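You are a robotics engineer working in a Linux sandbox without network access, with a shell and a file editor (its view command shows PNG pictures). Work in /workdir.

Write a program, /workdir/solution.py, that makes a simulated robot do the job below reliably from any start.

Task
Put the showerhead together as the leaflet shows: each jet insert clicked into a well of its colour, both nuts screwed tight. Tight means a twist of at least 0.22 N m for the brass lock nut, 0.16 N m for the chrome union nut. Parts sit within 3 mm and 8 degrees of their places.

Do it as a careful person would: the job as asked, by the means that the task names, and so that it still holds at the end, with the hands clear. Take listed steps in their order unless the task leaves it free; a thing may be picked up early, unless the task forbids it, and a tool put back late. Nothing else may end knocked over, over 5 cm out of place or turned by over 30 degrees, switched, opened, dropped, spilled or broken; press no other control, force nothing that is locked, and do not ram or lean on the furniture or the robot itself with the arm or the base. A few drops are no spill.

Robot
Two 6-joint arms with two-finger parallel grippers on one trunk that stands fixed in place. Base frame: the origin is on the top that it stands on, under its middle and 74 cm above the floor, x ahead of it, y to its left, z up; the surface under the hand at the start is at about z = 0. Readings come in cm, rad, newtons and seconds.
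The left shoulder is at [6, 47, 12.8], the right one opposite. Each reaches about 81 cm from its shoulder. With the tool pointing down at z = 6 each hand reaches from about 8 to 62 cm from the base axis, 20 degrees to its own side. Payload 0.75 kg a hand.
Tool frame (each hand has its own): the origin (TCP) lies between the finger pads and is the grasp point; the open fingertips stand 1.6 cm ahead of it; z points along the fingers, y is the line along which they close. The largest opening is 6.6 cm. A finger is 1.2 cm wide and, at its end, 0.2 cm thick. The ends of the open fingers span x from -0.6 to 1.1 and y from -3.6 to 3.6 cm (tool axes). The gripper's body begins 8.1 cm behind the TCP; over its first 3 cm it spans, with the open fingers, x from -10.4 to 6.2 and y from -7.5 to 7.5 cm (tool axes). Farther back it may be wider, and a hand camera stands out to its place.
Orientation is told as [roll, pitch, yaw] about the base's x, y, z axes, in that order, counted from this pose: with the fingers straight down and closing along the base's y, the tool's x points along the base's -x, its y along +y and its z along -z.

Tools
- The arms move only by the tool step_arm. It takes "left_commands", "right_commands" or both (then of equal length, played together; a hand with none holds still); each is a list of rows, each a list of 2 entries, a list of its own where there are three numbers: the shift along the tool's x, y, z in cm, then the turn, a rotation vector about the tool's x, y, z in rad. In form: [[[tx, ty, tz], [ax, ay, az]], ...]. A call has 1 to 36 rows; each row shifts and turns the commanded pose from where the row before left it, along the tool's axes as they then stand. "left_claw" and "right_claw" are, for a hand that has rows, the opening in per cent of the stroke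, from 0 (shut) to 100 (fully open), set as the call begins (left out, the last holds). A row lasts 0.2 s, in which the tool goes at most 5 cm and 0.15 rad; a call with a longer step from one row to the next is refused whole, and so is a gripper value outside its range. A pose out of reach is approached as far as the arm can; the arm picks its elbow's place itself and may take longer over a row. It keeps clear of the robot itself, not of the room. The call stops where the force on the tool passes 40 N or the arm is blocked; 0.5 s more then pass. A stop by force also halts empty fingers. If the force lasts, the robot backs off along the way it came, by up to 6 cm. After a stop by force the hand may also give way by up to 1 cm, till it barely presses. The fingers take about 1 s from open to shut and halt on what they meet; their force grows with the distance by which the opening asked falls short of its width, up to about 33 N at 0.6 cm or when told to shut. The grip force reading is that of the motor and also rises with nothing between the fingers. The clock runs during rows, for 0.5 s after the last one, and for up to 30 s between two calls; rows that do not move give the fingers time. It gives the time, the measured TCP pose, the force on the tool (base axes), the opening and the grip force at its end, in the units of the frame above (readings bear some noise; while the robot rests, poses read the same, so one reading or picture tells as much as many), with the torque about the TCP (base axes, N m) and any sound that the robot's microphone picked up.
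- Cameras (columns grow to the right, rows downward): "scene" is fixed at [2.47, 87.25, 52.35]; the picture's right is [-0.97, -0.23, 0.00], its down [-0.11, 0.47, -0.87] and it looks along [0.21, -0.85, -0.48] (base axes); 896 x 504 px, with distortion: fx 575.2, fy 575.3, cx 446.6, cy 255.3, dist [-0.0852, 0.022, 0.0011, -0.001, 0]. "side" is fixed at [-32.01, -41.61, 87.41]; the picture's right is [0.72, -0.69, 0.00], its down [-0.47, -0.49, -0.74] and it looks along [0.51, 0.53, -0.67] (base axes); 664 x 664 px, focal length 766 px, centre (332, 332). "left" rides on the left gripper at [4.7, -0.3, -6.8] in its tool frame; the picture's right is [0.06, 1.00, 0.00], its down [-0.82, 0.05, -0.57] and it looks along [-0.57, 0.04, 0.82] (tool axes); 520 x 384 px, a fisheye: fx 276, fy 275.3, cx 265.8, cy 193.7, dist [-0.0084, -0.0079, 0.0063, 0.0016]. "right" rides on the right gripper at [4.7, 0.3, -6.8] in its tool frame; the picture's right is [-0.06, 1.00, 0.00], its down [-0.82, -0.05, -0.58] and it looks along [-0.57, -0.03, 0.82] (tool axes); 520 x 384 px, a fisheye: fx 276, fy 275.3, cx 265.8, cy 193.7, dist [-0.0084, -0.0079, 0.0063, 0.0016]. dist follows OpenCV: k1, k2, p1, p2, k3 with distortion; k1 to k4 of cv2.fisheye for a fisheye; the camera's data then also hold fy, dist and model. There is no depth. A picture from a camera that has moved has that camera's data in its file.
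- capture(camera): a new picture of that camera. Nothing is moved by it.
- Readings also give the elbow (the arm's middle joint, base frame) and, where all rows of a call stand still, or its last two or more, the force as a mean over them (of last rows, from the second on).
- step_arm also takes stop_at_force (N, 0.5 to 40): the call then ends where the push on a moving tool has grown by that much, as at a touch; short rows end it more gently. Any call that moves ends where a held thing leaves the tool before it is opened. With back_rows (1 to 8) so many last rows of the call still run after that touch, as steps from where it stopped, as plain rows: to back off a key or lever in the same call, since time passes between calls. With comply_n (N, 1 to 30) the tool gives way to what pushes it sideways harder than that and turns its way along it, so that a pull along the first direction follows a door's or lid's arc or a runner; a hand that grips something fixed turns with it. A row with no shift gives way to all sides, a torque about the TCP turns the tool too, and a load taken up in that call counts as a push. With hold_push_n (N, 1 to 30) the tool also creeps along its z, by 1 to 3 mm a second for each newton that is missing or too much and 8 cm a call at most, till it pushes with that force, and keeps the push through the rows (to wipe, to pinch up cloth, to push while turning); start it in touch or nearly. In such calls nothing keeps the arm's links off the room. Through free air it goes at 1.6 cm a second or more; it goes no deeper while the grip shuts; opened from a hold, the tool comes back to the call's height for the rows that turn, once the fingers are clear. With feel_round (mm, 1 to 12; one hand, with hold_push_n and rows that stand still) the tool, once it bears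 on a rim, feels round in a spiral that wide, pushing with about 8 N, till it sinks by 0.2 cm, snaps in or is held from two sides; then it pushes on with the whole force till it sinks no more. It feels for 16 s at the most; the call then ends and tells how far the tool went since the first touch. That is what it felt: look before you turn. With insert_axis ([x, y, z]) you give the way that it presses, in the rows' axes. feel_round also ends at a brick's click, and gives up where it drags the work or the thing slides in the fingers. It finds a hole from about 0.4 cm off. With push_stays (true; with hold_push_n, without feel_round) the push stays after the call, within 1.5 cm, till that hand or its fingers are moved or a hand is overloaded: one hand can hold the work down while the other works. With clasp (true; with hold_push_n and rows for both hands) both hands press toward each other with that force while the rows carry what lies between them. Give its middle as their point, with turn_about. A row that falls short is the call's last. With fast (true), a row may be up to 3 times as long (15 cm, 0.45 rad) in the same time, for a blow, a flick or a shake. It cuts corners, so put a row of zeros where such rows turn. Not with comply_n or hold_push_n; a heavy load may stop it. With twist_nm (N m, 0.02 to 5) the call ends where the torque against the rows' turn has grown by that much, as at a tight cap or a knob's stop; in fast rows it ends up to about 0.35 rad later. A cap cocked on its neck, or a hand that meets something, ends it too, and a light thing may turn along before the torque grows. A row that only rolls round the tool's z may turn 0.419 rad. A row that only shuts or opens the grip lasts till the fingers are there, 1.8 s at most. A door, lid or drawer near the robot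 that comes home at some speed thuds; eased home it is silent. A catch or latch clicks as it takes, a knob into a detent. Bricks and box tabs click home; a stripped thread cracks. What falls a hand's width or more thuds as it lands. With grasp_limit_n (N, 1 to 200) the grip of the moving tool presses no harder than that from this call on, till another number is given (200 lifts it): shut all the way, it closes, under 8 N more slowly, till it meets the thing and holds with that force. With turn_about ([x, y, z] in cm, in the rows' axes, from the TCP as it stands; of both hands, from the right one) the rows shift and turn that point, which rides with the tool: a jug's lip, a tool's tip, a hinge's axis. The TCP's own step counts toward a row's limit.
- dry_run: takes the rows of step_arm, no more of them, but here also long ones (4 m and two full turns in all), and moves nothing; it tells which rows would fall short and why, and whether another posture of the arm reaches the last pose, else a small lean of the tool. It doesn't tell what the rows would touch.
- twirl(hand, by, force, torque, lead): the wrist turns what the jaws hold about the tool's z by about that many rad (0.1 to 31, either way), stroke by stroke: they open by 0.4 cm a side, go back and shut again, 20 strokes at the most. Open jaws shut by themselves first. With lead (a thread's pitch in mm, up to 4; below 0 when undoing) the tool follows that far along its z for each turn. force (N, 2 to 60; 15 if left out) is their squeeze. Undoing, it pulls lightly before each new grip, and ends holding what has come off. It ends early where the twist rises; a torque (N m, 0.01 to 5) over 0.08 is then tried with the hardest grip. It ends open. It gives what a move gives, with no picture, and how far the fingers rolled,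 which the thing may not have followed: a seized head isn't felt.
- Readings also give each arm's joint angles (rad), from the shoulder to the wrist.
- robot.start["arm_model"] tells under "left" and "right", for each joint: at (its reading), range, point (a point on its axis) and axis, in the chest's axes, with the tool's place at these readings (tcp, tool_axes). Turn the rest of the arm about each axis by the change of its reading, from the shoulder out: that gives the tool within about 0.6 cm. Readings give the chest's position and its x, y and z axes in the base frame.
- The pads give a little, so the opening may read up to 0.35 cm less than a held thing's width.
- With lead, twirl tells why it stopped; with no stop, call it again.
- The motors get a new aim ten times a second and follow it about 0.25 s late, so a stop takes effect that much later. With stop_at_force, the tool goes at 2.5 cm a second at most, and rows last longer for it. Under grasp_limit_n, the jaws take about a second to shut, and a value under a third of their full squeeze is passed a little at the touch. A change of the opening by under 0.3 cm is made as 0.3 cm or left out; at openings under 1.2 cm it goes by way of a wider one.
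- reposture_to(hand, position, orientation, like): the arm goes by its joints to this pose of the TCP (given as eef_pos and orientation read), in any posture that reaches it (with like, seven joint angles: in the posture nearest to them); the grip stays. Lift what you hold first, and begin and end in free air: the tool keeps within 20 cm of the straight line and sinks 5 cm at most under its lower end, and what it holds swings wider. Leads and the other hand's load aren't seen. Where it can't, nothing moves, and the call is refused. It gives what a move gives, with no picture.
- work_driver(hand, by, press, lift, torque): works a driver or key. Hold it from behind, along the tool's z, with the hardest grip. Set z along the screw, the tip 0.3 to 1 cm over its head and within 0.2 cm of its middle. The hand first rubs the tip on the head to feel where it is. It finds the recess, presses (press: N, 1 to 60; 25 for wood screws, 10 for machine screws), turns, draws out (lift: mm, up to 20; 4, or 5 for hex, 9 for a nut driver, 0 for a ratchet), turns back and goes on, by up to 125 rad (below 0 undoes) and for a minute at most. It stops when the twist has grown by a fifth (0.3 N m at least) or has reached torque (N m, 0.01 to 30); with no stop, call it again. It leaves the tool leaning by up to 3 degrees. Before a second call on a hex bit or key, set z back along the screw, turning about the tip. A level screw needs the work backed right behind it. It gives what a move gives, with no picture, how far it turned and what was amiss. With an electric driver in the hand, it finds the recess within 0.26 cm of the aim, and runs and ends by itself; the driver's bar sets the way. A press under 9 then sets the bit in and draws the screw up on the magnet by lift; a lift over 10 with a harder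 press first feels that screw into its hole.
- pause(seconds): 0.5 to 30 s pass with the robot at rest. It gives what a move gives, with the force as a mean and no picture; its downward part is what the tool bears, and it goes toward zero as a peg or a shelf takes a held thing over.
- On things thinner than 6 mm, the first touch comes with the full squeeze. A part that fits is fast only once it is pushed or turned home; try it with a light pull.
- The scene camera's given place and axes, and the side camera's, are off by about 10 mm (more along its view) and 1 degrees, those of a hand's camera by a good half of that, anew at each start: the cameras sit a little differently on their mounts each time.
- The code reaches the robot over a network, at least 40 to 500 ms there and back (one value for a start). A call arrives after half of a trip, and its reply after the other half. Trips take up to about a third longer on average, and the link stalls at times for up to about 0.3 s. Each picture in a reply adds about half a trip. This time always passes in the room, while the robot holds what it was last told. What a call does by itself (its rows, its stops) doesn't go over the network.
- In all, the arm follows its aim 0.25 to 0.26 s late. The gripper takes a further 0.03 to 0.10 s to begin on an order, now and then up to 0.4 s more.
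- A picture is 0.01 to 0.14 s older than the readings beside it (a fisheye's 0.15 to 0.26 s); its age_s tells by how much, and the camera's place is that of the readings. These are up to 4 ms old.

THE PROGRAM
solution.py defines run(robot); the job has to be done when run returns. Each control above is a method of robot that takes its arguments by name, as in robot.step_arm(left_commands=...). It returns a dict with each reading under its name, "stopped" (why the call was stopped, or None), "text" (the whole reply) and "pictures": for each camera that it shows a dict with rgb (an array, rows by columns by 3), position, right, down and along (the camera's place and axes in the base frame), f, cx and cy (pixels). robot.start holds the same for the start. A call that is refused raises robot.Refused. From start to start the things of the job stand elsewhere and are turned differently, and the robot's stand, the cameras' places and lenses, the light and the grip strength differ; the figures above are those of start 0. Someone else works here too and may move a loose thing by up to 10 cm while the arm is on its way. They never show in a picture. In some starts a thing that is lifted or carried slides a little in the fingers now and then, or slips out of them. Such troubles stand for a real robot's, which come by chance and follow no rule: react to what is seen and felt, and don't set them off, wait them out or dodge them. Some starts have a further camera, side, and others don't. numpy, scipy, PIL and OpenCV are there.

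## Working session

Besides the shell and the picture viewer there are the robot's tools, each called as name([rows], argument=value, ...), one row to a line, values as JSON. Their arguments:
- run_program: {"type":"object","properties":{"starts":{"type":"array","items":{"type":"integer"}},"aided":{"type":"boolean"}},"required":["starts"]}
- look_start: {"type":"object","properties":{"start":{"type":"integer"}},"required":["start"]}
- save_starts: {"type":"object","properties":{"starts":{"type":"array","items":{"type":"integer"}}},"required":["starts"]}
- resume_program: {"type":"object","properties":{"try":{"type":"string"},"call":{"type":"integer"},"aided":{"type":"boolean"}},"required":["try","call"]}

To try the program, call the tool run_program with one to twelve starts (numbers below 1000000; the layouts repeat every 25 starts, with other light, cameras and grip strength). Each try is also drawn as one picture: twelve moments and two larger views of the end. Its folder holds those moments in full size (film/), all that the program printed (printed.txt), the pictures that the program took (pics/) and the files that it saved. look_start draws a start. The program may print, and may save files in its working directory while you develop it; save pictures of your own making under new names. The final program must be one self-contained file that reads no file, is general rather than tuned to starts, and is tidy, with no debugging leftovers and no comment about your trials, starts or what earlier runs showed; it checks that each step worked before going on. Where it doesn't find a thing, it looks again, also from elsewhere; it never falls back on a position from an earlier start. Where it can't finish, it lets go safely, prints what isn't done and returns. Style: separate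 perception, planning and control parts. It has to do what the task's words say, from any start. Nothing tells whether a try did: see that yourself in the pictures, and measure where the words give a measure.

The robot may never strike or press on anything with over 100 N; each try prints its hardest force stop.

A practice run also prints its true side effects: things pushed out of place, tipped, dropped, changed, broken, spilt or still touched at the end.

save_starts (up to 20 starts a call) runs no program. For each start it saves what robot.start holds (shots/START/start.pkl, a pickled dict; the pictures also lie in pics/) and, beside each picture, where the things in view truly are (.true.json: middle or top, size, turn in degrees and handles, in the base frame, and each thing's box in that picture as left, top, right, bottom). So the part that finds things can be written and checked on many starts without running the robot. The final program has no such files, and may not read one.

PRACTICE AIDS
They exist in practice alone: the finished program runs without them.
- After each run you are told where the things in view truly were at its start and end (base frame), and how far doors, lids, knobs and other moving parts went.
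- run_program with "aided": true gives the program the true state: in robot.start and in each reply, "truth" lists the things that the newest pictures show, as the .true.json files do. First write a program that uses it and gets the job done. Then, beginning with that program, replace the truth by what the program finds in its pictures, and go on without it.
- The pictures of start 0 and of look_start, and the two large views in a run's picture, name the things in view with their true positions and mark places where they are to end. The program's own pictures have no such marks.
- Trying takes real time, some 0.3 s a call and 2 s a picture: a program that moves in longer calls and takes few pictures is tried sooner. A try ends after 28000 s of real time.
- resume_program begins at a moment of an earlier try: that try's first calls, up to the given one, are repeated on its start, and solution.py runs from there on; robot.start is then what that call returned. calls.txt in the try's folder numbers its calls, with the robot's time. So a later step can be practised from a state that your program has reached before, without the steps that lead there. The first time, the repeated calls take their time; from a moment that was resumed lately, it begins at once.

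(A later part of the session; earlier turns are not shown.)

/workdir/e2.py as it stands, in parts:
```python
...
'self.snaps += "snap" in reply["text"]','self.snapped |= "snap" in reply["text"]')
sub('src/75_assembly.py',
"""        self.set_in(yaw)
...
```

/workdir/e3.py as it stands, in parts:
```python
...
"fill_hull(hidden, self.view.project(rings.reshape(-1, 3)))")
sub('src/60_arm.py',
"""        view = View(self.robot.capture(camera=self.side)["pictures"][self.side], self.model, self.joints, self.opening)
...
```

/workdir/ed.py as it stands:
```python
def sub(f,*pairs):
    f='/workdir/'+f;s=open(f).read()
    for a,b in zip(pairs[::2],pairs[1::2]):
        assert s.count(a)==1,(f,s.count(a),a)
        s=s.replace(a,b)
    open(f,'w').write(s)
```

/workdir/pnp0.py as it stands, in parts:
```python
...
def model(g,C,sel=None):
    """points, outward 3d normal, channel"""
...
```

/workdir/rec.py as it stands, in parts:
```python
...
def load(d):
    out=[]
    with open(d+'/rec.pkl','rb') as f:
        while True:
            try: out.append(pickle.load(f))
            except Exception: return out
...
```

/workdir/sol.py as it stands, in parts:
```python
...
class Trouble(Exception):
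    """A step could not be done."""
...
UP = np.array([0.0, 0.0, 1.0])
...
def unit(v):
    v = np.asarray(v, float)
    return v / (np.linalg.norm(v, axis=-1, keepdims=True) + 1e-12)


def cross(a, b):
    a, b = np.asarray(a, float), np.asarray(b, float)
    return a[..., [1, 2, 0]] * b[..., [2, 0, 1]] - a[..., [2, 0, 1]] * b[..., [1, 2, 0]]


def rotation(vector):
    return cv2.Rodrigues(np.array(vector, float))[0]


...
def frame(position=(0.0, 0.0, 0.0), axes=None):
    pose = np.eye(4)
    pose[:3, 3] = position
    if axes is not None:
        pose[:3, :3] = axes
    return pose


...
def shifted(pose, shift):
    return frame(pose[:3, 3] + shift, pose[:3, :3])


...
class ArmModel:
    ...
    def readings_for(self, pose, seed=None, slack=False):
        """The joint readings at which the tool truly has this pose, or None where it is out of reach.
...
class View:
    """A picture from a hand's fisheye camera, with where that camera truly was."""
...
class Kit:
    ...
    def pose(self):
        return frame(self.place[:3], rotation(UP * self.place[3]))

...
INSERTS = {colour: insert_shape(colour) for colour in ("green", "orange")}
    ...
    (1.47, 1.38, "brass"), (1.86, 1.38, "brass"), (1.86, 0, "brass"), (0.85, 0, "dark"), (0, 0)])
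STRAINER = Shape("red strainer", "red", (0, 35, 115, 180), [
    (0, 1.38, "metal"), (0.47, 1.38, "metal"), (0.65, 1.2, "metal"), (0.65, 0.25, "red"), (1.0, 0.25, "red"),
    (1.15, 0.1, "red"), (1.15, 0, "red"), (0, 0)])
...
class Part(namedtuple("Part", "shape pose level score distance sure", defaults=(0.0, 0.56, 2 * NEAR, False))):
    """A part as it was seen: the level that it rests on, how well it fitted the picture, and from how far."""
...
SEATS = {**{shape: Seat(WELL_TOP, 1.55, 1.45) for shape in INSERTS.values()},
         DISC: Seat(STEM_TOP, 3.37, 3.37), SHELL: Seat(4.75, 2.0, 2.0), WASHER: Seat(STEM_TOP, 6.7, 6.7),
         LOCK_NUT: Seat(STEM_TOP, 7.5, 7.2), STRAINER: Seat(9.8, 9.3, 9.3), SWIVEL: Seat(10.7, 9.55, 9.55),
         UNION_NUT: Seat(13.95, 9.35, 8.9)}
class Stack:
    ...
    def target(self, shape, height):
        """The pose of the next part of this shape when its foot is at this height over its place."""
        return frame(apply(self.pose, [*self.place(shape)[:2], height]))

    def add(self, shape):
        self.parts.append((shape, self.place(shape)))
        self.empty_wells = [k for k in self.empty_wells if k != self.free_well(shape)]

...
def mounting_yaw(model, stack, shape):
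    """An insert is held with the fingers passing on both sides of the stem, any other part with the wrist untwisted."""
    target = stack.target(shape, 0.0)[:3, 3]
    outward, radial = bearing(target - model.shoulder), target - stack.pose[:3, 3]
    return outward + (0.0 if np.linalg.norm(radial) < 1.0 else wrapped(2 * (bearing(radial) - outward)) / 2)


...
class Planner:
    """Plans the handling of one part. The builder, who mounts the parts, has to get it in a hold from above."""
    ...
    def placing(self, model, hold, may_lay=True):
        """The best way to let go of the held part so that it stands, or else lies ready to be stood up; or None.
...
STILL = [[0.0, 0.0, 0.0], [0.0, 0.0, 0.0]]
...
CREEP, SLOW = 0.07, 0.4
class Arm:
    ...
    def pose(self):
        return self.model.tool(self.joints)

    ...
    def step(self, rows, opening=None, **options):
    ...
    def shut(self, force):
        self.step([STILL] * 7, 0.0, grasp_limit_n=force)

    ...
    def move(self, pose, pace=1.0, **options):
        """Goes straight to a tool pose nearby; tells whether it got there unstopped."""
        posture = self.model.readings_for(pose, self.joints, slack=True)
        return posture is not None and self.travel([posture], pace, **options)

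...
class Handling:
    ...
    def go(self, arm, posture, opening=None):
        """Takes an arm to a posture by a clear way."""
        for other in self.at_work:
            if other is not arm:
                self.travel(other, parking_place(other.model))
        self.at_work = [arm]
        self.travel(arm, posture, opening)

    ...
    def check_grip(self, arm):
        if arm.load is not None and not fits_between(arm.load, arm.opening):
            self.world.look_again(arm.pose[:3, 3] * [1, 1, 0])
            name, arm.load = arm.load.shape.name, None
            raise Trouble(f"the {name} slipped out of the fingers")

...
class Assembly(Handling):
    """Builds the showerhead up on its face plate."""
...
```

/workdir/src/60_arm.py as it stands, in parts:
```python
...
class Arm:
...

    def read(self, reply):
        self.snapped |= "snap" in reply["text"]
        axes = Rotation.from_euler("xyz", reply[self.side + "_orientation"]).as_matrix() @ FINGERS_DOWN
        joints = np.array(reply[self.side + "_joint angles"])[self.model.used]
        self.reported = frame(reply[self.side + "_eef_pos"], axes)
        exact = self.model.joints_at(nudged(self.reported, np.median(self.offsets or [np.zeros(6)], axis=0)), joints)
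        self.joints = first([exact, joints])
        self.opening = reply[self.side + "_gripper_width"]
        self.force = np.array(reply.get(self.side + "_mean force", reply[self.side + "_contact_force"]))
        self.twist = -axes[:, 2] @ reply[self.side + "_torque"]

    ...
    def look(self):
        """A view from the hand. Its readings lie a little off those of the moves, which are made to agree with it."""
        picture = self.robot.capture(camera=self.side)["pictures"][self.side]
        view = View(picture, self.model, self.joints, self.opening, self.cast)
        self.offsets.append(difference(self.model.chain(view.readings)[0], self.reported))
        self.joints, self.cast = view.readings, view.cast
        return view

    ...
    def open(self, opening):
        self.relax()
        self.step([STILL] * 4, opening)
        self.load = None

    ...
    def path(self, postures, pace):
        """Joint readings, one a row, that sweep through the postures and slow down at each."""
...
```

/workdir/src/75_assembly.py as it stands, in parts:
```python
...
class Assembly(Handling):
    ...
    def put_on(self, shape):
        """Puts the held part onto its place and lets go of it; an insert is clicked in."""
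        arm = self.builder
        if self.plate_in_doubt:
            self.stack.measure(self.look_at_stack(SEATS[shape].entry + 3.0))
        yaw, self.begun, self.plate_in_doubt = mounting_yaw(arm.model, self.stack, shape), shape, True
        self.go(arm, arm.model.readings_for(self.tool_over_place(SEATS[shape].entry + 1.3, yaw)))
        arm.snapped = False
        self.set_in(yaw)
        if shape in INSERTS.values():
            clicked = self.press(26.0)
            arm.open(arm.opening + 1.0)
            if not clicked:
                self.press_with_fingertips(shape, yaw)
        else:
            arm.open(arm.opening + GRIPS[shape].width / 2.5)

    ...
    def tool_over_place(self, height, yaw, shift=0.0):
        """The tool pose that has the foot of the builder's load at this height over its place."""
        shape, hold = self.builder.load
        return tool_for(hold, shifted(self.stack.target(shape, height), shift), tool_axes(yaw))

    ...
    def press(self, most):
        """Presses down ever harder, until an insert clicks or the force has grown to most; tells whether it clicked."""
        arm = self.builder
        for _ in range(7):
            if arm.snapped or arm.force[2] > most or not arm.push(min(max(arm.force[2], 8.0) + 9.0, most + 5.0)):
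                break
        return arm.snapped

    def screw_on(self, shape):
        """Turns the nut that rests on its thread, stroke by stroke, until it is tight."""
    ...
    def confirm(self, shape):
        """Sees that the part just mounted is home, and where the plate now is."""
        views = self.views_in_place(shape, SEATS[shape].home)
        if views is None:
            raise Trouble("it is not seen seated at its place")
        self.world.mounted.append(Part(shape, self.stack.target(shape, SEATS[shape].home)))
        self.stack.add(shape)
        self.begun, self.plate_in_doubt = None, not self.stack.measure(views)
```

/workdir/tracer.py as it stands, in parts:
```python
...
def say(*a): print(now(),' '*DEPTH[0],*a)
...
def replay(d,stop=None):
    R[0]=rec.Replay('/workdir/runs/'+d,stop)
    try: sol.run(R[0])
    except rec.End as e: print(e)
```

```bash
cd /workdir && python3 - <<'EOF'
from ed import sub
sub('src/75_assembly.py',
"""        self.go(arm, arm.model.readings_for(self.tool_over_place(SEATS[shape].entry + 1.3, yaw)))
        arm.snapped = False
""","""        arm.snapped = False
        self.go(arm, arm.model.readings_for(self.tool_over_place(SEATS[shape].entry + 1.3, yaw)))
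""",
"""            clicked = self.press(26.0)
            arm.open(arm.opening + 1.0)
            if not clicked:
""","""            self.press(26.0)
            arm.open(arm.opening + 1.0)
            if not arm.snapped:
""",
'''"""Presses down ever harder, until an insert clicks or the force has grown to most; tells whether it clicked."""''',
'''"""Presses down ever harder, until an insert clicks or the force has grown to most."""''',
"""                break
        return arm.snapped
""","""                break
""",
'''"""Sees that the part just mounted is home, and where the plate now is."""''',
'''"""Makes sure that the part just mounted is home, and sees where the plate now is."""''',
"""            raise Trouble("it is not seen seated at its place")
""","""            raise Trouble("it is not seen seated at its place")
        if shape in INSERTS.values() and not self.builder.snapped:
            raise Trouble("it has not clicked in")
""")
sub('src/60_arm.py',
"""        picture = self.robot.capture(camera=self.side)["pictures"][self.side]
        view = View(picture, self.model, self.joints, self.opening, self.cast)
""","""        reply = self.robot.capture(camera=self.side)
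        self.listen(reply)
        view = View(reply["pictures"][self.side], self.model, self.joints, self.opening, self.cast)
""",
"""    def read(self, reply):
        self.snapped |= "snap" in reply["text"]
""","""    def listen(self, reply):
        self.snapped |= "snap" in reply["text"]

    def read(self, reply):
        self.listen(reply)
""")
EOF
python3 build.py; python3 - <<'EOF'
import sys;sys.path.insert(0,'/workdir')
import rec
L=rec.load('/workdir/runs/034_start251')
print([r['text'] for n,k,r in L if n=='capture'][:2])
EOF
cat > /tmp/rp.py <<'EOF'
import sys;sys.path.insert(0,'/workdir');sys.dont_write_bytecode=True
import tracer;tracer.replay(sys.argv[1])
EOF
(timeout 550 python3 /tmp/rp.py 034_start226 > /tmp/rp226.txt 2>&1 &  timeout 550 python3 /tmp/rp.py 034_start243 > /tmp/rp243.txt 2>&1; wait); for s in 226 243; do tail -2 /tmp/rp$s.txt; diff <(grep -v 'lower ->\|calibrate' /tmp/rp$s.txt) <(grep -v 'lower ->\|calibrate' runs/034_start$s/out.txt) | head -8; done
```

```text
2324 lines
['taken', 'taken']
[779 t1887]  measure -> False [33.79 10.06  0.12] yaw0.3
The showerhead is put together.
219a220
> real 3161 cpu 86
[905 t2077]  measure -> False [34.52 10.39  0.04] yaw0.1
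The showerhead is put together.
268a269
> real 3293 cpu 134
```

```bash
cd /workdir && cat > inject.py <<'EOF'
"""dev: makes steps fail on purpose, to exercise the recovery paths."""
import os,tracer
from tracer import *
S=int(os.getcwd().rsplit('start',1)[-1]) if 'start' in os.getcwd() else 0
done=set()
def once(k):
    if k in done: return False
    done.add(k);say('INJECT',k);return True
_press=Assembly.press
def press(h,most):
    if S in(200,202) and (once('press1') or once('press2')): return
    return _press(h,most)
Assembly.press=press
_screw=Assembly.screw_on
def screw(h,shape):
    if S==200 and once('screw '+shape.name): raise Trouble('injected')
    return _screw(h,shape)
Assembly.screw_on=screw
_tight=Assembly.tighten
def tight(h,g,f):
    if S==202 and once('tight '+h.begun.name): h.builder.open(h.builder.opening+1.3);raise Trouble('injected')
    return _tight(h,g,f)
Assembly.tighten=tight
def let_go(h,a):
    a.step([STILL]*4,min(a.opening+2.5,6.6));a.move(shifted(a.pose,2*UP),SLOW);a.shut(200);h.check_grip(a)
_put=Assembly.put_on
def put(h,shape):
    a=h.builder
    if S in(205,207) and shape is STRAINER and once('strainer'):
        p=Planner(h.world,a.model,Part(shape,a.pose@a.load.hold)).placing(a.model,a.load.hold)
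        t=shifted(p.tool,(4.0 if S==205 else 7.0)*UP);t=t@frame(axes=rotation([0,-0.7 if S==205 else 0.6,0]))
        h.go(a,a.model.readings_for(t));let_go(h,a)
    if S in(205,207) and shape in INSERTS.values() and len(h.stack.parts)==(0 if S==205 else 3) and once('insert'):
        yaw=mounting_yaw(a.model,h.stack,shape);r=unit((h.stack.target(shape,0)[:3,3]-h.stack.pose[:3,3])*[1,1,0])
        h.go(a,a.model.readings_for(h.tool_over_place(4.0,yaw,cross(UP,r)*1.6)));h.begun,h.plate_in_doubt=shape,True;a.snapped=False;let_go(h,a)
    return _put(h,shape)
Assembly.put_on=put
run=tracer.run
EOF
cat > solution.py <<'EOF'
import sys; sys.path.insert(0,'/workdir'); sys.dont_write_bytecode=True
from inject import run
EOF
python3 -B -c "import inject"
```

```text
(no output)
```

run_program(starts=[200,202,205,207], aided=true)

```text
start 200: the program ran to its end; ended at 5693 s after 2586 calls; force stops 0; side effects: none; picture: runs/035_start200/film.png
truly, at the start (base frame, cm): spreader disc middle [34.0, 32.5, 1.8], turned -90.0 degrees; back shell middle [34.2, -11.5, 3.3], turned -90.0 degrees; rubber washer middle [36.5, 22.5, 2.1], turned -90.0 degrees; red strainer middle [16.5, 28.4, 1.6], turned 33.0 degrees; brass swivel middle [16.9, 23.8, 3.1], turned 108.0 degrees; orange jet insert middle [7.9, 1.3, 1.0], turned 72.0 degrees; green jet insert middle [17.1, 16.2, 1.9], turned -18.0 degrees; orange jet insert middle [16.2, -8.7, 1.9], turned -176.0 degrees; green jet insert middle [21.9, -19.2, 1.9], turned -29.0 degrees; orange jet insert middle [19.0, -14.8, 1.9], turned -90.0 degrees; green jet insert middle [15.8, 10.8, 1.9], turned -116.0 degrees; brass lock nut middle [19.5, 35.9, 2.2], turned -145.0 degrees; chrome union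 nut middle [30.5, 44.8, 1.6], turned 92.0 degrees; face plate middle [28.1, 10.0, 4.6], turned -90.0 degrees; blue work board middle [28.0, 10.0, 1.1], turned -90.0 degrees; showerhead leaflet middle [54.7, 12.5, 13.3], turned -94.0 degrees
truly, at the end (base frame, cm): spreader disc middle [29.3, 10.0, 4.2], turned -120.0 degrees; back shell middle [29.3, 10.0, 4.4], turned -48.0 degrees; rubber washer middle [36.3, 24.5, 1.8], turned -160.0 degrees; red strainer middle [16.6, 28.4, 1.6], turned 33.0 degrees; brass swivel middle [17.0, 23.8, 3.1], turned 108.0 degrees; orange jet insert middle [31.5, 6.3, 2.4], turned 105.0 degrees; green jet insert middle [27.2, 13.8, 2.4], turned -8.0 degrees; orange jet insert middle [31.5, 13.8, 2.4], turned 143.0 degrees; green jet insert middle [27.2, 6.3, 2.4], turned -45.0 degrees; orange jet insert middle [25.0, 10.1, 2.4], turned -7.0 degrees; green jet insert middle [33.6, 10.1, 2.4], turned -31.0 degrees; brass lock nut middle [19.6, 35.9, 2.2], turned -145.0 degrees; chrome union nut middle [30.5, 44.8, 1.6], turned 92.0 degrees; orange t-shirt middle [30.6, 61.8, 3.2], its own corners (two of the hem, then the upper outer ends) [[31.0, 53.9, 0.1], [30.2, 61.1, 0.1], [40.4, 66.7, 0.1], [22.9, 56.3, 0.1]], the middle of its top edge [32.9, 70.2, 0.5], 20% lying open; face plate middle [28.2, 10.1, 4.6], turned -90.0 degrees; blue work board middle [28.1, 9.9, 1.1], turned -90.0 degrees

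start 202: the program ran to its end; ended at 1869 s after 1007 calls; force stops 0; side effects: none; picture: runs/035_start202/film.png
truly, at the start (base frame, cm): spreader disc middle [39.0, 32.5, 1.8], turned -90.0 degrees; back shell middle [39.2, -11.5, 3.3], turned -90.0 degrees; rubber washer middle [41.5, 22.5, 2.1], turned -90.0 degrees; red strainer middle [15.4, 22.7, 0.7], turned -1.0 degrees; brass swivel middle [27.5, 30.8, 3.1], turned -2.0 degrees; orange jet insert middle [18.5, 1.1, 1.4], turned 86.0 degrees; green jet insert middle [23.0, -19.3, 1.9], turned 143.0 degrees; orange jet insert middle [17.8, 6.3, 1.2], turned -90.0 degrees; green jet insert middle [20.3, 16.3, 1.9], turned -31.0 degrees; orange jet insert middle [31.0, -22.1, 1.4], turned -151.0 degrees; green jet insert middle [28.8, -2.9, 1.9], turned 134.0 degrees; brass lock nut middle [29.2, 22.8, 2.2], turned 117.0 degrees; chrome union nut middle [22.1, 39.5, 2.5], turned -134.0 degrees; face plate middle [33.1, 10.0, 4.6], turned -90.0 degrees; blue work board middle [33.0, 10.0, 1.1], turned -90.0 degrees; orange t-shirt middle [35.6, 61.8, 3.2], its own corners (two of the hem, then the upper outer ends) [[36.0, 53.9, 0.1], [35.2, 61.1, 0.1], [45.4, 66.7, 0.1], [27.9, 56.3, 0.1]], the middle of its top edge [37.9, 70.2, 0.5], 20% lying open
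truly, at the end (base frame, cm): spreader disc middle [34.2, 9.8, 4.2], turned -120.0 degrees; back shell middle [34.2, 9.8, 4.3], turned -52.0 degrees; rubber washer middle [34.2, 9.8, 6.9], turned -109.0 degrees; red strainer middle [34.2, 9.7, 10.0], turned 9.0 degrees; brass swivel middle [34.2, 9.8, 11.8], turned -23.0 degrees; orange jet insert middle [36.5, 13.5, 2.4], turned -36.0 degrees; green jet insert middle [31.9, 6.1, 2.4], turned 102.0 degrees; orange jet insert middle [36.2, 6.0, 2.4], turned 175.0 degrees; green jet insert middle [38.5, 9.7, 2.4], turned 31.0 degrees; orange jet insert middle [29.9, 9.9, 2.4], turned 132.0 degrees; green jet insert middle [32.2, 13.6, 2.4], turned 137.0 degrees; brass lock nut middle [34.2, 9.8, 8.5], turned 98.0 degrees; chrome union nut middle [34.2, 9.8, 10.5], turned 148.0 degrees; orange t-shirt middle [35.6, 61.8, 3.2], its own corners (two of the hem, then the upper outer ends) [[36.0, 53.9, 0.1], [35.2, 61.1, 0.1], [45.4, 66.7, 0.1], [27.9, 56.3, 0.1]], the middle of its top edge [37.9, 70.2, 0.5], 20% lying open; face plate middle [33.1, 9.8, 4.6], turned -92.0 degrees; blue work board middle [33.0, 10.0, 1.1], turned -90.0 degrees

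start 205: the program ran to its end; ended at 1942 s after 874 calls; force stops 0; side effects: none; picture: runs/035_start205/film.png
truly, at the start (base frame, cm): spreader disc middle [37.9, 36.8, 1.8], turned 120.0 degrees; back shell middle [39.2, -11.5, 3.3], turned -90.0 degrees; rubber washer middle [41.5, 22.5, 2.1], turned -90.0 degrees; red strainer middle [22.0, 28.6, 1.6], turned -79.0 degrees; brass swivel middle [30.0, 20.0, 3.1], turned -149.0 degrees; orange jet insert middle [15.6, -0.7, 1.0], turned 148.0 degrees; green jet insert middle [27.7, -0.7, 1.9], turned -78.0 degrees; orange jet insert middle [25.6, -12.7, 1.9], turned -6.0 degrees; green jet insert middle [22.9, -18.7, 1.9], turned -79.0 degrees; orange jet insert middle [29.0, -7.3, 1.9], turned 97.0 degrees; green jet insert middle [27.9, -20.6, 1.9], turned -126.0 degrees; brass lock nut middle [12.4, 23.1, 1.3], turned 118.0 degrees; chrome union nut middle [22.5, 48.4, 1.6], turned 131.0 degrees; orange t-shirt middle [35.6, 61.8, 3.2], its own corners (two of the hem, then the upper outer ends) [[36.0, 53.9, 0.1], [35.2, 61.1, 0.1], [45.4, 66.7, 0.1], [27.9, 56.3, 0.1]], the middle of its top edge [37.9, 70.2, 0.5], 20% lying open
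truly, at the end (base frame, cm): spreader disc middle [34.3, 9.8, 4.2], turned 82.0 degrees; back shell middle [34.2, 9.9, 4.3], turned -52.0 degrees; rubber washer middle [34.3, 9.8, 6.9], turned -112.0 degrees; red strainer middle [34.3, 9.9, 10.0], turned -85.0 degrees; brass swivel middle [34.3, 9.9, 11.8], turned -155.0 degrees; orange jet insert middle [36.5, 13.5, 2.4], turned 106.0 degrees; green jet insert middle [38.6, 9.7, 2.4], turned -1.0 degrees; orange jet insert middle [36.3, 6.1, 2.4], turned 13.0 degrees; green jet insert middle [32.2, 13.6, 2.4], turned -60.0 degrees; orange jet insert middle [30.0, 10.0, 2.4], turned 176.0 degrees; green jet insert middle [32.0, 6.2, 2.4], turned -157.0 degrees; brass lock nut middle [34.3, 9.8, 8.5], turned 127.0 degrees; chrome union nut middle [34.3, 9.8, 10.5], turned 71.0 degrees; orange t-shirt middle [35.6, 61.8, 3.2], its own corners (two of the hem, then the upper outer ends) [[36.0, 53.9, 0.1], [35.2, 61.1, 0.1], [45.4, 66.7, 0.1], [27.9, 56.3, 0.1]], the middle of its top edge [37.9, 70.2, 0.5], 20% lying open; showerhead leaflet middle [58.7, 19.8, 13.3], turned -89.0 degrees; face plate middle [33.2, 9.9, 4.6], turned -92.0 degrees

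start 207: the program ran to its end; ended at 749 s after 398 calls; force stops 0; side effects: none; picture: runs/035_start207/film.png
truly, at the start (base frame, cm): spreader disc middle [42.1, 40.7, 1.8], turned 6.0 degrees; back shell middle [39.2, -11.5, 3.3], turned -90.0 degrees; rubber washer middle [41.5, 22.5, 2.1], turned -90.0 degrees; red strainer middle [11.0, 20.3, 0.7], turned 66.0 degrees; brass swivel middle [13.7, 23.8, 1.1], turned -92.0 degrees; orange jet insert middle [11.9, 5.2, 1.0], turned 84.0 degrees; green jet insert middle [22.3, 11.4, 1.9], turned 80.0 degrees; orange jet insert middle [15.7, -6.8, 1.0], turned 135.0 degrees; green jet insert middle [21.4, -19.0, 1.9], turned 91.0 degrees; orange jet insert middle [16.9, -14.5, 1.2], turned -91.0 degrees; green jet insert middle [26.5, -1.7, 1.9], turned 42.0 degrees; brass lock nut middle [20.7, 45.8, 1.3], turned 141.0 degrees; chrome union nut middle [20.8, 35.4, 2.5], turned -29.0 degrees; orange t-shirt middle [35.6, 61.8, 3.2], its own corners (two of the hem, then the upper outer ends) [[36.0, 53.9, 0.1], [35.2, 61.1, 0.1], [45.4, 66.7, 0.1], [27.9, 56.3, 0.1]], the middle of its top edge [37.9, 70.2, 0.5], 20% lying open; face plate middle [33.1, 10.0, 4.6], turned -90.0 degrees; blue work board middle [33.0, 10.0, 1.1], turned -90.0 degrees
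truly, at the end (base frame, cm): spreader disc middle [42.1, 40.7, 1.8], turned 6.0 degrees; back shell middle [39.2, -11.5, 3.3], turned -90.0 degrees; rubber washer middle [41.5, 22.5, 2.1], turned -90.0 degrees; red strainer middle [11.0, 20.3, 0.7], turned 66.0 degrees; brass swivel middle [13.7, 23.8, 1.1], turned -92.0 degrees; orange jet insert middle [36.2, 13.7, 2.4], turned 47.0 degrees; green jet insert middle [38.4, 10.0, 2.4], turned 131.0 degrees; orange jet insert middle [29.8, 10.0, 2.4], turned -147.0 degrees; green jet insert middle [31.9, 13.7, 2.4], turned 107.0 degrees; orange jet insert middle [36.3, 6.3, 2.4], turned -133.0 degrees; green jet insert middle [29.5, 12.6, 2.6], turned 62.0 degrees; brass lock nut middle [20.7, 45.8, 1.3], turned 141.0 degrees; chrome union nut middle [20.8, 35.4, 2.5], turned -28.0 degrees; orange t-shirt middle [35.6, 61.8, 3.2], its own corners (two of the hem, then the upper outer ends) [[36.0, 53.9, 0.1], [35.2, 61.1, 0.1], [45.4, 66.7, 0.1], [27.9, 56.3, 0.1]], the middle of its top edge [37.9, 70.2, 0.5], 20% lying open; face plate middle [33.0, 10.0, 4.6], turned -90.0 degrees; blue work board middle [33.0, 10.0, 1.1], turned -90.0 degrees
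```

```bash
cd /workdir; for d in runs/035_*; do echo == $d; grep -v '^\[' $d/out.txt | grep -v '^  ' | uniq -c | head -30; done; grep -n 'washer' runs/035_start200/out.txt | head -5
```

```text
== runs/035_start200
      1  n=13 missing ()
      1 green jet insert or orange jet insert: it has not clicked in
      1 green jet insert: it is not where it was
      1 rubber washer: it is not where it was
      1 rubber washer: it does not go onto its place
      4 rubber washer: the fingers missed it
      1 rubber washer: it is not where it was
      1 rubber washer: the fingers do not get round it
      1 rubber washer: the fingers missed it
      1 rubber washer: it is not where it was
      1 rubber washer: the fingers do not get round it
      4 rubber washer: the fingers missed it
      1 rubber washer: it is not where it was
      1 rubber washer: it could not be taken
      2 rubber washer: the fingers missed it
      3 rubber washer: it is not where it was
      1 rubber washer: the fingers do not get round it
      5 rubber washer: the fingers missed it
      3 rubber washer: it is not where it was
      1 rubber washer: it could not be taken
      1 rubber washer: it is not where it was
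      7 rubber washer: the fingers missed it
      1 rubber washer: it is not where it was
      4 rubber washer: the fingers missed it
      1 rubber washer: it is not where it was
      1 rubber washer: it could not be taken
      3 rubber washer: it is not where it was
      1 rubber washer: the fingers missed it
      3 rubber washer: it is not where it was
      2 rubber washer: the fingers missed it
== runs/035_start202
      1 green jet insert or orange jet insert: it has not clicked in
      1 brass lock nut: injected
      2 chrome union nut: the chrome union nut slipped out of the fingers
      1 chrome union nut: injected
      1 The showerhead is put together.
      1 real 2660 cpu 64
== runs/035_start205
      1  n=13 missing ()
      1 green jet insert or orange jet insert: the green jet insert slipped out of the fingers
      1 red strainer: the left arm has no clear way
      1 The showerhead is put together.
      1 real 2602 cpu 60
== runs/035_start207
      1 green jet insert or orange jet insert: the green jet insert slipped out of the fingers
      5 green jet insert: it cannot be taken where it lies
      1 Not mounted: green jet insert, spreader disc, back shell, rubber washer, brass lock nut, red strainer, brass swivel, chrome union nut
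      1 real 900 cpu 48
151:[476 t984]  take <rubber washer [37.14 22.49  1.26] t0 h143 s0.72 d37 err[ 0.64 -0.01 -0.84] T0><grasp c0.2 L slant-0 tilt0 yaw-38>
152:[479 t984]   inspect -> <rubber washer [36.73 23.24  2.14] t8 h0 s0.56 d10 err[0.23 0.74 0.04] T0>
154:rubber washer: it is not where it was
155:[479 t984]  take <rubber washer [36.72 23.24  2.15] t8 h0 s0.58 d10 err[0.22 0.74 0.05] T0><grasp c0.1 L slant-0 tilt8 yaw0>
156:[482 t984]   inspect -> <rubber washer [36.72 23.17  2.21] t11 h3 s0.61 d12 err[0.22 0.67 0.11] T0>
```

```bash
cd /workdir && n=$(grep -n 'take <rubber' runs/035_start200/out.txt | head -1 | cut -d: -f1); sed -n "$((n-8)),$((n+110))p" runs/035_start200/out.txt | cut -c1-200
```

```text
[450 t951]   shut ->  tip[19.   -5.25  5.09] F[-0.62  1.47  0.37] o4.08
[453 t951]   fit_held -> [0.26 0.01 5.42] sl0.4 => [0.12 0.04 5.62] sl-0.0 share0.70 err[0.81 0.38 0.17] T0
[453 t951]  put_on back shell P[29.72 10.51  2.1 ]
[456 t951]   fit_held -> [0.12 0.04 5.62] sl-0.0 => [0.11 0.05 5.62] sl-0.1 share0.70 err[0.51 0.63 0.07] T0
[466 t984]   lower -> None foot[29.73 10.38  2.11] F[-0.28  0.8   6.95] o4.06
[467 t984]   fit_held -> [0.11 0.05 5.62] sl-0.1 => [0.14 0.04 5.65] sl0.3 share0.50 err[0.44 0.61 0.03] T0
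[476 t984]  sight -> <fit [29.75 10.41  2.01] t0.5 share0.54> err[ 0.43  0.62 -0.04] T0
[476 t984]  measure -> True [29.76 10.45  0.08] yaw0.5
[476 t984]  take <rubber washer [37.14 22.49  1.26] t0 h143 s0.72 d37 err[ 0.64 -0.01 -0.84] T0><grasp c0.2 L slant-0 tilt0 yaw-38>
[479 t984]   inspect -> <rubber washer [36.73 23.24  2.14] t8 h0 s0.56 d10 err[0.23 0.74 0.04] T0>
[479 t984]   take TROUBLE it is not where it was
rubber washer: it is not where it was
[479 t984]  take <rubber washer [36.72 23.24  2.15] t8 h0 s0.58 d10 err[0.22 0.74 0.05] T0><grasp c0.1 L slant-0 tilt8 yaw0>
[482 t984]   inspect -> <rubber washer [36.72 23.17  2.21] t11 h3 s0.61 d12 err[0.22 0.67 0.11] T0>
[487 t1026]   shut ->  tip[36.49 23.23  1.98] F[ 1.47 -1.07 -0.13] o3.17
[490 t1026]   fit_held -> [ 0.27 -0.    1.54] sl0.1 => [0.21 0.01 1.52] sl-1.7 share0.58 err[0.28 0.71 0.13] T0
[490 t1026]  put_on rubber washer P[29.76 10.45  6.78]
[493 t1026]   fit_held -> [0.21 0.01 1.52] sl-1.7 => [0.08 0.02 1.79] sl-18.2 share0.51 err[ 0.52  0.54 -0.09] T10
[503 t1080]   lower -> None foot[29.82 10.44  6.68] F[-1.61  2.11  5.3 ] o3.17
[504 t1080]   fit_held -> [0.08 0.02 1.79] sl-18.2 => [ 0.27 -0.07  1.11] sl-18.2 share0.44 err[0.44 0.46 0.65] T3
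[507 t1080]   fit_held -> [ 0.27 -0.07  1.11] sl-18.2 => [0.13 0.   1.54] sl-47.3 share0.40 err[0.41 0.63 0.14] T3
[511 t1091]   settle -> [0.01 0.04 0.14]
[511 t1091]   lower -> None foot[29.75 10.41  8.49] F[-2.3  2.9 -0.4] o3.17
[512 t1091]   fit_held -> [0.13 0.   1.54] sl-47.3 => [0.11 0.01 1.56] sl-47.5 share0.51 err[0.41 0.58 0.11] T4
[513 t1091]   fit_held -> [0.13 0.   1.54] sl-47.3 => [0.12 0.01 1.56] sl-47.6 share0.50 err[0.41 0.68 0.12] T4
[517 t1099]   lower -> None foot[29.89 10.47  8.52] F[ 0.3 -0.8 -0.4] o3.17
[518 t1099]   fit_held -> [0.12 0.01 1.56] sl-47.6 => [0.1  0.01 1.57] sl-47.6 share0.46 err[0.42 0.65 0.15] T4
[519 t1099]   fit_held -> [0.12 0.01 1.56] sl-47.6 => [0.11 0.01 1.56] sl-47.8 share0.46 err[0.41 0.64 0.08] T4
[521 t1104]   lower -> None foot[29.56 10.43  8.72] F[ 0.9 -1.5 -0.4] o3.17
[522 t1104]   fit_held -> [0.11 0.01 1.56] sl-47.8 => [0.12 0.   1.55] sl-47.2 share0.60 err[0.4  0.59 0.15] T4
[523 t1104]   fit_held -> [0.11 0.01 1.56] sl-47.8 => [0.12 0.   1.56] sl-47.2 share0.59 err[0.4  0.59 0.16] T4
[524 t1107]   lower -> None foot[29.7  10.61  8.63] F[ 1.6 -2.4 -0.3] o3.17
[525 t1107]   fit_held -> [0.12 0.   1.56] sl-47.2 => [0.08 0.01 1.59] sl-46.4 share0.55 err[0.48 0.55 0.13] T4
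[526 t1107]   fit_held -> [0.12 0.   1.56] sl-47.2 => [0.08 0.01 1.59] sl-46.4 share0.55 err[0.48 0.56 0.04] T4
[528 t1112]   lower -> None foot[29.73 10.32  8.7 ] F[-1.1  1.1  0.3] o3.17
[529 t1112]   fit_held -> [0.08 0.01 1.59] sl-46.4 => [0.1  0.01 1.59] sl-46.1 share0.51 err[0.44 0.61 0.14] T4
[530 t1112]   fit_held -> [0.08 0.01 1.59] sl-46.4 => [0.1  0.01 1.59] sl-45.8 share0.50 err[0.47 0.65 0.12] T3
[532 t1116]   settle -> [-0.05 -0.03 -0.19]
[532 t1116]   lower -> None foot[30.01 10.67  8.82] F[ 0.3  0.  -1.1] o3.17
[533 t1116]   fit_held -> [0.1  0.01 1.59] sl-45.8 => [0.08 0.01 1.61] sl-45.2 share0.53 err[0.46 0.55 0.03] T4
[534 t1116]   fit_held -> [0.1  0.01 1.59] sl-45.8 => [0.08 0.01 1.61] sl-45.3 share0.51 err[0.46 0.55 0.03] T4
[535 t1119]   settle -> [-0.02 -0.05  0.15]
[535 t1119]   lower -> None foot[29.58 10.3   8.48] F[0.5 0.6 0.2] o3.17
[536 t1119]   fit_held -> [0.08 0.01 1.61] sl-45.3 => [0.09 0.02 1.6 ] sl-45.2 share0.64 err[0.45 0.61 0.14] T4
[537 t1119]   fit_held -> [0.08 0.01 1.61] sl-45.3 => [0.09 0.02 1.6 ] sl-45.1 share0.64 err[0.46 0.6  0.13] T4
[539 t1124]   settle -> [ 0.   -0.    0.18]
[539 t1124]   lower -> None foot[29.56 10.65  8.45] F[ 3.1 -6.   1.5] o3.17
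[540 t1124]   fit_held -> [0.09 0.02 1.6 ] sl-45.1 => [0.08 0.01 1.59] sl-44.8 share0.58 err[0.48 0.63 0.08] T3
[542 t1124]   fit_held -> [0.09 0.02 1.6 ] sl-45.1 => [0.09 0.01 1.53] sl-43.8 share0.55 err[0.46 0.56 0.2 ] T4
[545 t1132]   settle -> [-0.03 -0.04  0.16]
[545 t1132]   lower -> None foot[29.99 10.29  8.47] F[0.1 1.7 1.2] o3.17
[546 t1132]   fit_held -> [0.09 0.01 1.53] sl-43.8 => [0.07 0.02 1.62] sl-43.4 share0.53 err[0.46 0.58 0.09] T3
[546 t1132]   put_on TROUBLE it does not go onto its place
rubber washer: it does not go onto its place
[546 t1132]  put_down  foot[30.03 10.28  8.43] F[0.1 1.7 1.2] o3.17
[549 t1132]   fit_held -> [0.09 0.01 1.53] sl-43.8 => [0.08 0.02 1.58] sl-42.7 share0.62 err[0.16 0.7  0.03] T8
[552 t1146]   lower -> None foot[35.67 24.55  2.03] F[-0.47  0.63  7.42] o3.17
[559 t1146]   inspect -> None
[559 t1146]  next_look -> (left, [36.56 22.61  0.98]) missing 1
[562 t1146]  next_look -> (left, [18.45 34.45  0.98]) missing 1
[564 t1146]  look_closely <rubber washer [34.95 24.89  2.6 ] t19 h128 s0.59 d34 err[-0.45  0.89  0.7 ] T29>
[567 t1146]   inspect -> None
[567 t1146]  next_look -> (left, [30.56 22.56  0.98]) missing 1
[570 t1146]  next_look -> (left, [18.45 34.45  0.98]) missing 1
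[572 t1146]  look_closely <rubber washer [34.95 24.87  2.59] t19 h125 s0.59 d34 err[-0.45  0.87  0.69] T29>
[575 t1146]   inspect -> None
[575 t1146]  next_look -> (left, [30.56 22.56  0.98]) missing 1
[578 t1146]  next_look -> (left, [18.45 34.45  0.98]) missing 1
[580 t1146]  look_closely <rubber washer [34.98 24.9   2.59] t18 h130 s0.59 d34 err[-0.42  0.9   0.69] T29>
[583 t1146]   inspect -> None
[583 t1146]  next_look -> (left, [30.56 22.56  0.98]) missing 1
[586 t1146]  next_look -> (left, [18.45 34.45  0.98]) missing 1
[588 t1146]  look_closely <rubber washer [34.96 24.84  2.58] t18 h125 s0.58 d34 err[-0.44  0.84  0.68] T29>
[591 t1146]   inspect -> None
[591 t1146]  next_look -> (left, [30.56 22.56  0.98]) missing 1
[594 t1146]  next_look -> (left, [18.45 34.45  0.98]) missing 1
[596 t1146]  look_closely <rubber washer [34.94 24.89  2.63] t20 h127 s0.56 d34 err[-0.46  0.89  0.73] T29>
[599 t1146]   inspect -> None
[599 t1146]  next_look -> (left, [30.56 22.56  0.98]) missing 1
[602 t1146]  next_look -> (left, [18.45 34.45  0.98]) missing 1
[604 t1146]  look_closely <rubber washer [35.52 24.51  1.89] t25 h137 s0.55 d35 err[ 0.12  0.51 -0.01] T29>
[607 t1146]   inspect -> None
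[607 t1146]  take <rubber washer [35.52 24.51  1.89] t25 h137 s0.55 d35 err[ 0.12  0.51 -0.01] T29><grasp c0.4 L slant-0 tilt25 yaw-43>
[610 t1146]   inspect -> <rubber washer [35.56 24.61  1.93] t28 h128 s0.57 d12 err[0.16 0.61 0.03] T29>
[622 t1279]   lower -> None tip[35.66 24.53  1.36] F[-3.48  2.43  7.72] o4.85
[624 t1282]   shut ->  tip[35.79 24.68  1.31] F[-0.39  1.02  3.61] o1.94
[627 t1288]   take TROUBLE the fingers missed it
rubber washer: the fingers missed it
[627 t1288]  take <rubber washer [35.57 24.61  1.92] t28 h128 s0.57 d12 err[-0.03  0.41  0.02] T28><grasp c0.7 L slant-0 tilt28 yaw113>
[630 t1288]   inspect -> <rubber washer [35.77 24.79  1.83] t27 h125 s0.63 d11 err[ 0.17  0.59 -0.07] T28>
[636 t1310]   lower -> None tip[35.83 24.59  1.36] F[-1.84 -0.3   4.52] o4.85
[638 t1314]   shut ->  tip[35.76 24.6   1.29] F[-1.81 -0.35  3.38] o1.97
[641 t1320]   take TROUBLE the fingers missed it
rubber washer: the fingers missed it
[641 t1320]  take <rubber washer [35.77 24.79  1.83] t27 h125 s0.63 d11 err[0.37 0.59 0.03] T27><grasp c2.5 L slant-0 tilt27 yaw-55>
[644 t1320]   inspect -> <rubber washer [35.61 24.84  1.87] t26 h127 s0.58 d11 err[0.21 0.64 0.07] T27>
[651 t1344]   lower -> None tip[35.68 24.78  1.25] F[-2.82  1.73  2.35] o4.87
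[652 t1346]   shut ->  tip[35.79 24.79  1.23] F[-1.21  0.82  0.9 ] o1.92
[654 t1350]   take TROUBLE the fingers missed it
rubber washer: the fingers missed it
[654 t1350]  take <rubber washer [35.61 24.84  1.87] t26 h126 s0.59 d11 err[0.01 0.64 0.07] T28><grasp c2.6 L slant-0 tilt26 yaw111>
[657 t1350]   inspect -> <rubber washer [35.75 24.86  1.79] t27 h126 s0.68 d11 err[ 0.15  0.66 -0.01] T28>
[664 t1374]   lower -> None tip[35.9  24.68  1.43] F[-0.34 -0.16  3.95] o4.92
[665 t1376]   shut ->  tip[35.82 24.71  1.32] F[-0.41 -0.31  3.59] o1.97
[668 t1382]   take TROUBLE the fingers missed it
rubber washer: the fingers missed it
[668 t1382]  take <rubber washer [35.75 24.86  1.79] t27 h126 s0.68 d11 err[ 0.25  0.56 -0.01] T27><grasp c3.3 L slant-35 tilt8 yaw-54>
[671 t1382]   inspect -> None
[671 t1382]   take TROUBLE it is not where it was
rubber washer: it is not where it was
[671 t1382]  next_look -> (left, [36.56 22.61  0.98]) missing 1
[674 t1382]  next_look -> (left, [18.45 34.45  0.98]) missing 1
[676 t1382]  look_closely <rubber washer [35.1 25.2  2.6] t19 h114 s0.62 d34 err[-0.4  0.9  0.8] T27>
[679 t1382]   inspect -> None
[679 t1382]  next_look -> (left, [36.56 22.61  0.98]) missing 1
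[682 t1382]  next_look -> (left, [24.45 34.51  0.98]) missing 1
[684 t1382]  next_look -> (left, [12.78 -1.6   0.98]) missing 1
[686 t1382]  next_look -> (right, [ 36.88 -13.39   0.98]) missing 1
[691 t1382]  next_look -> (right, [ 24.99 -25.49   0.98]) missing 1
```

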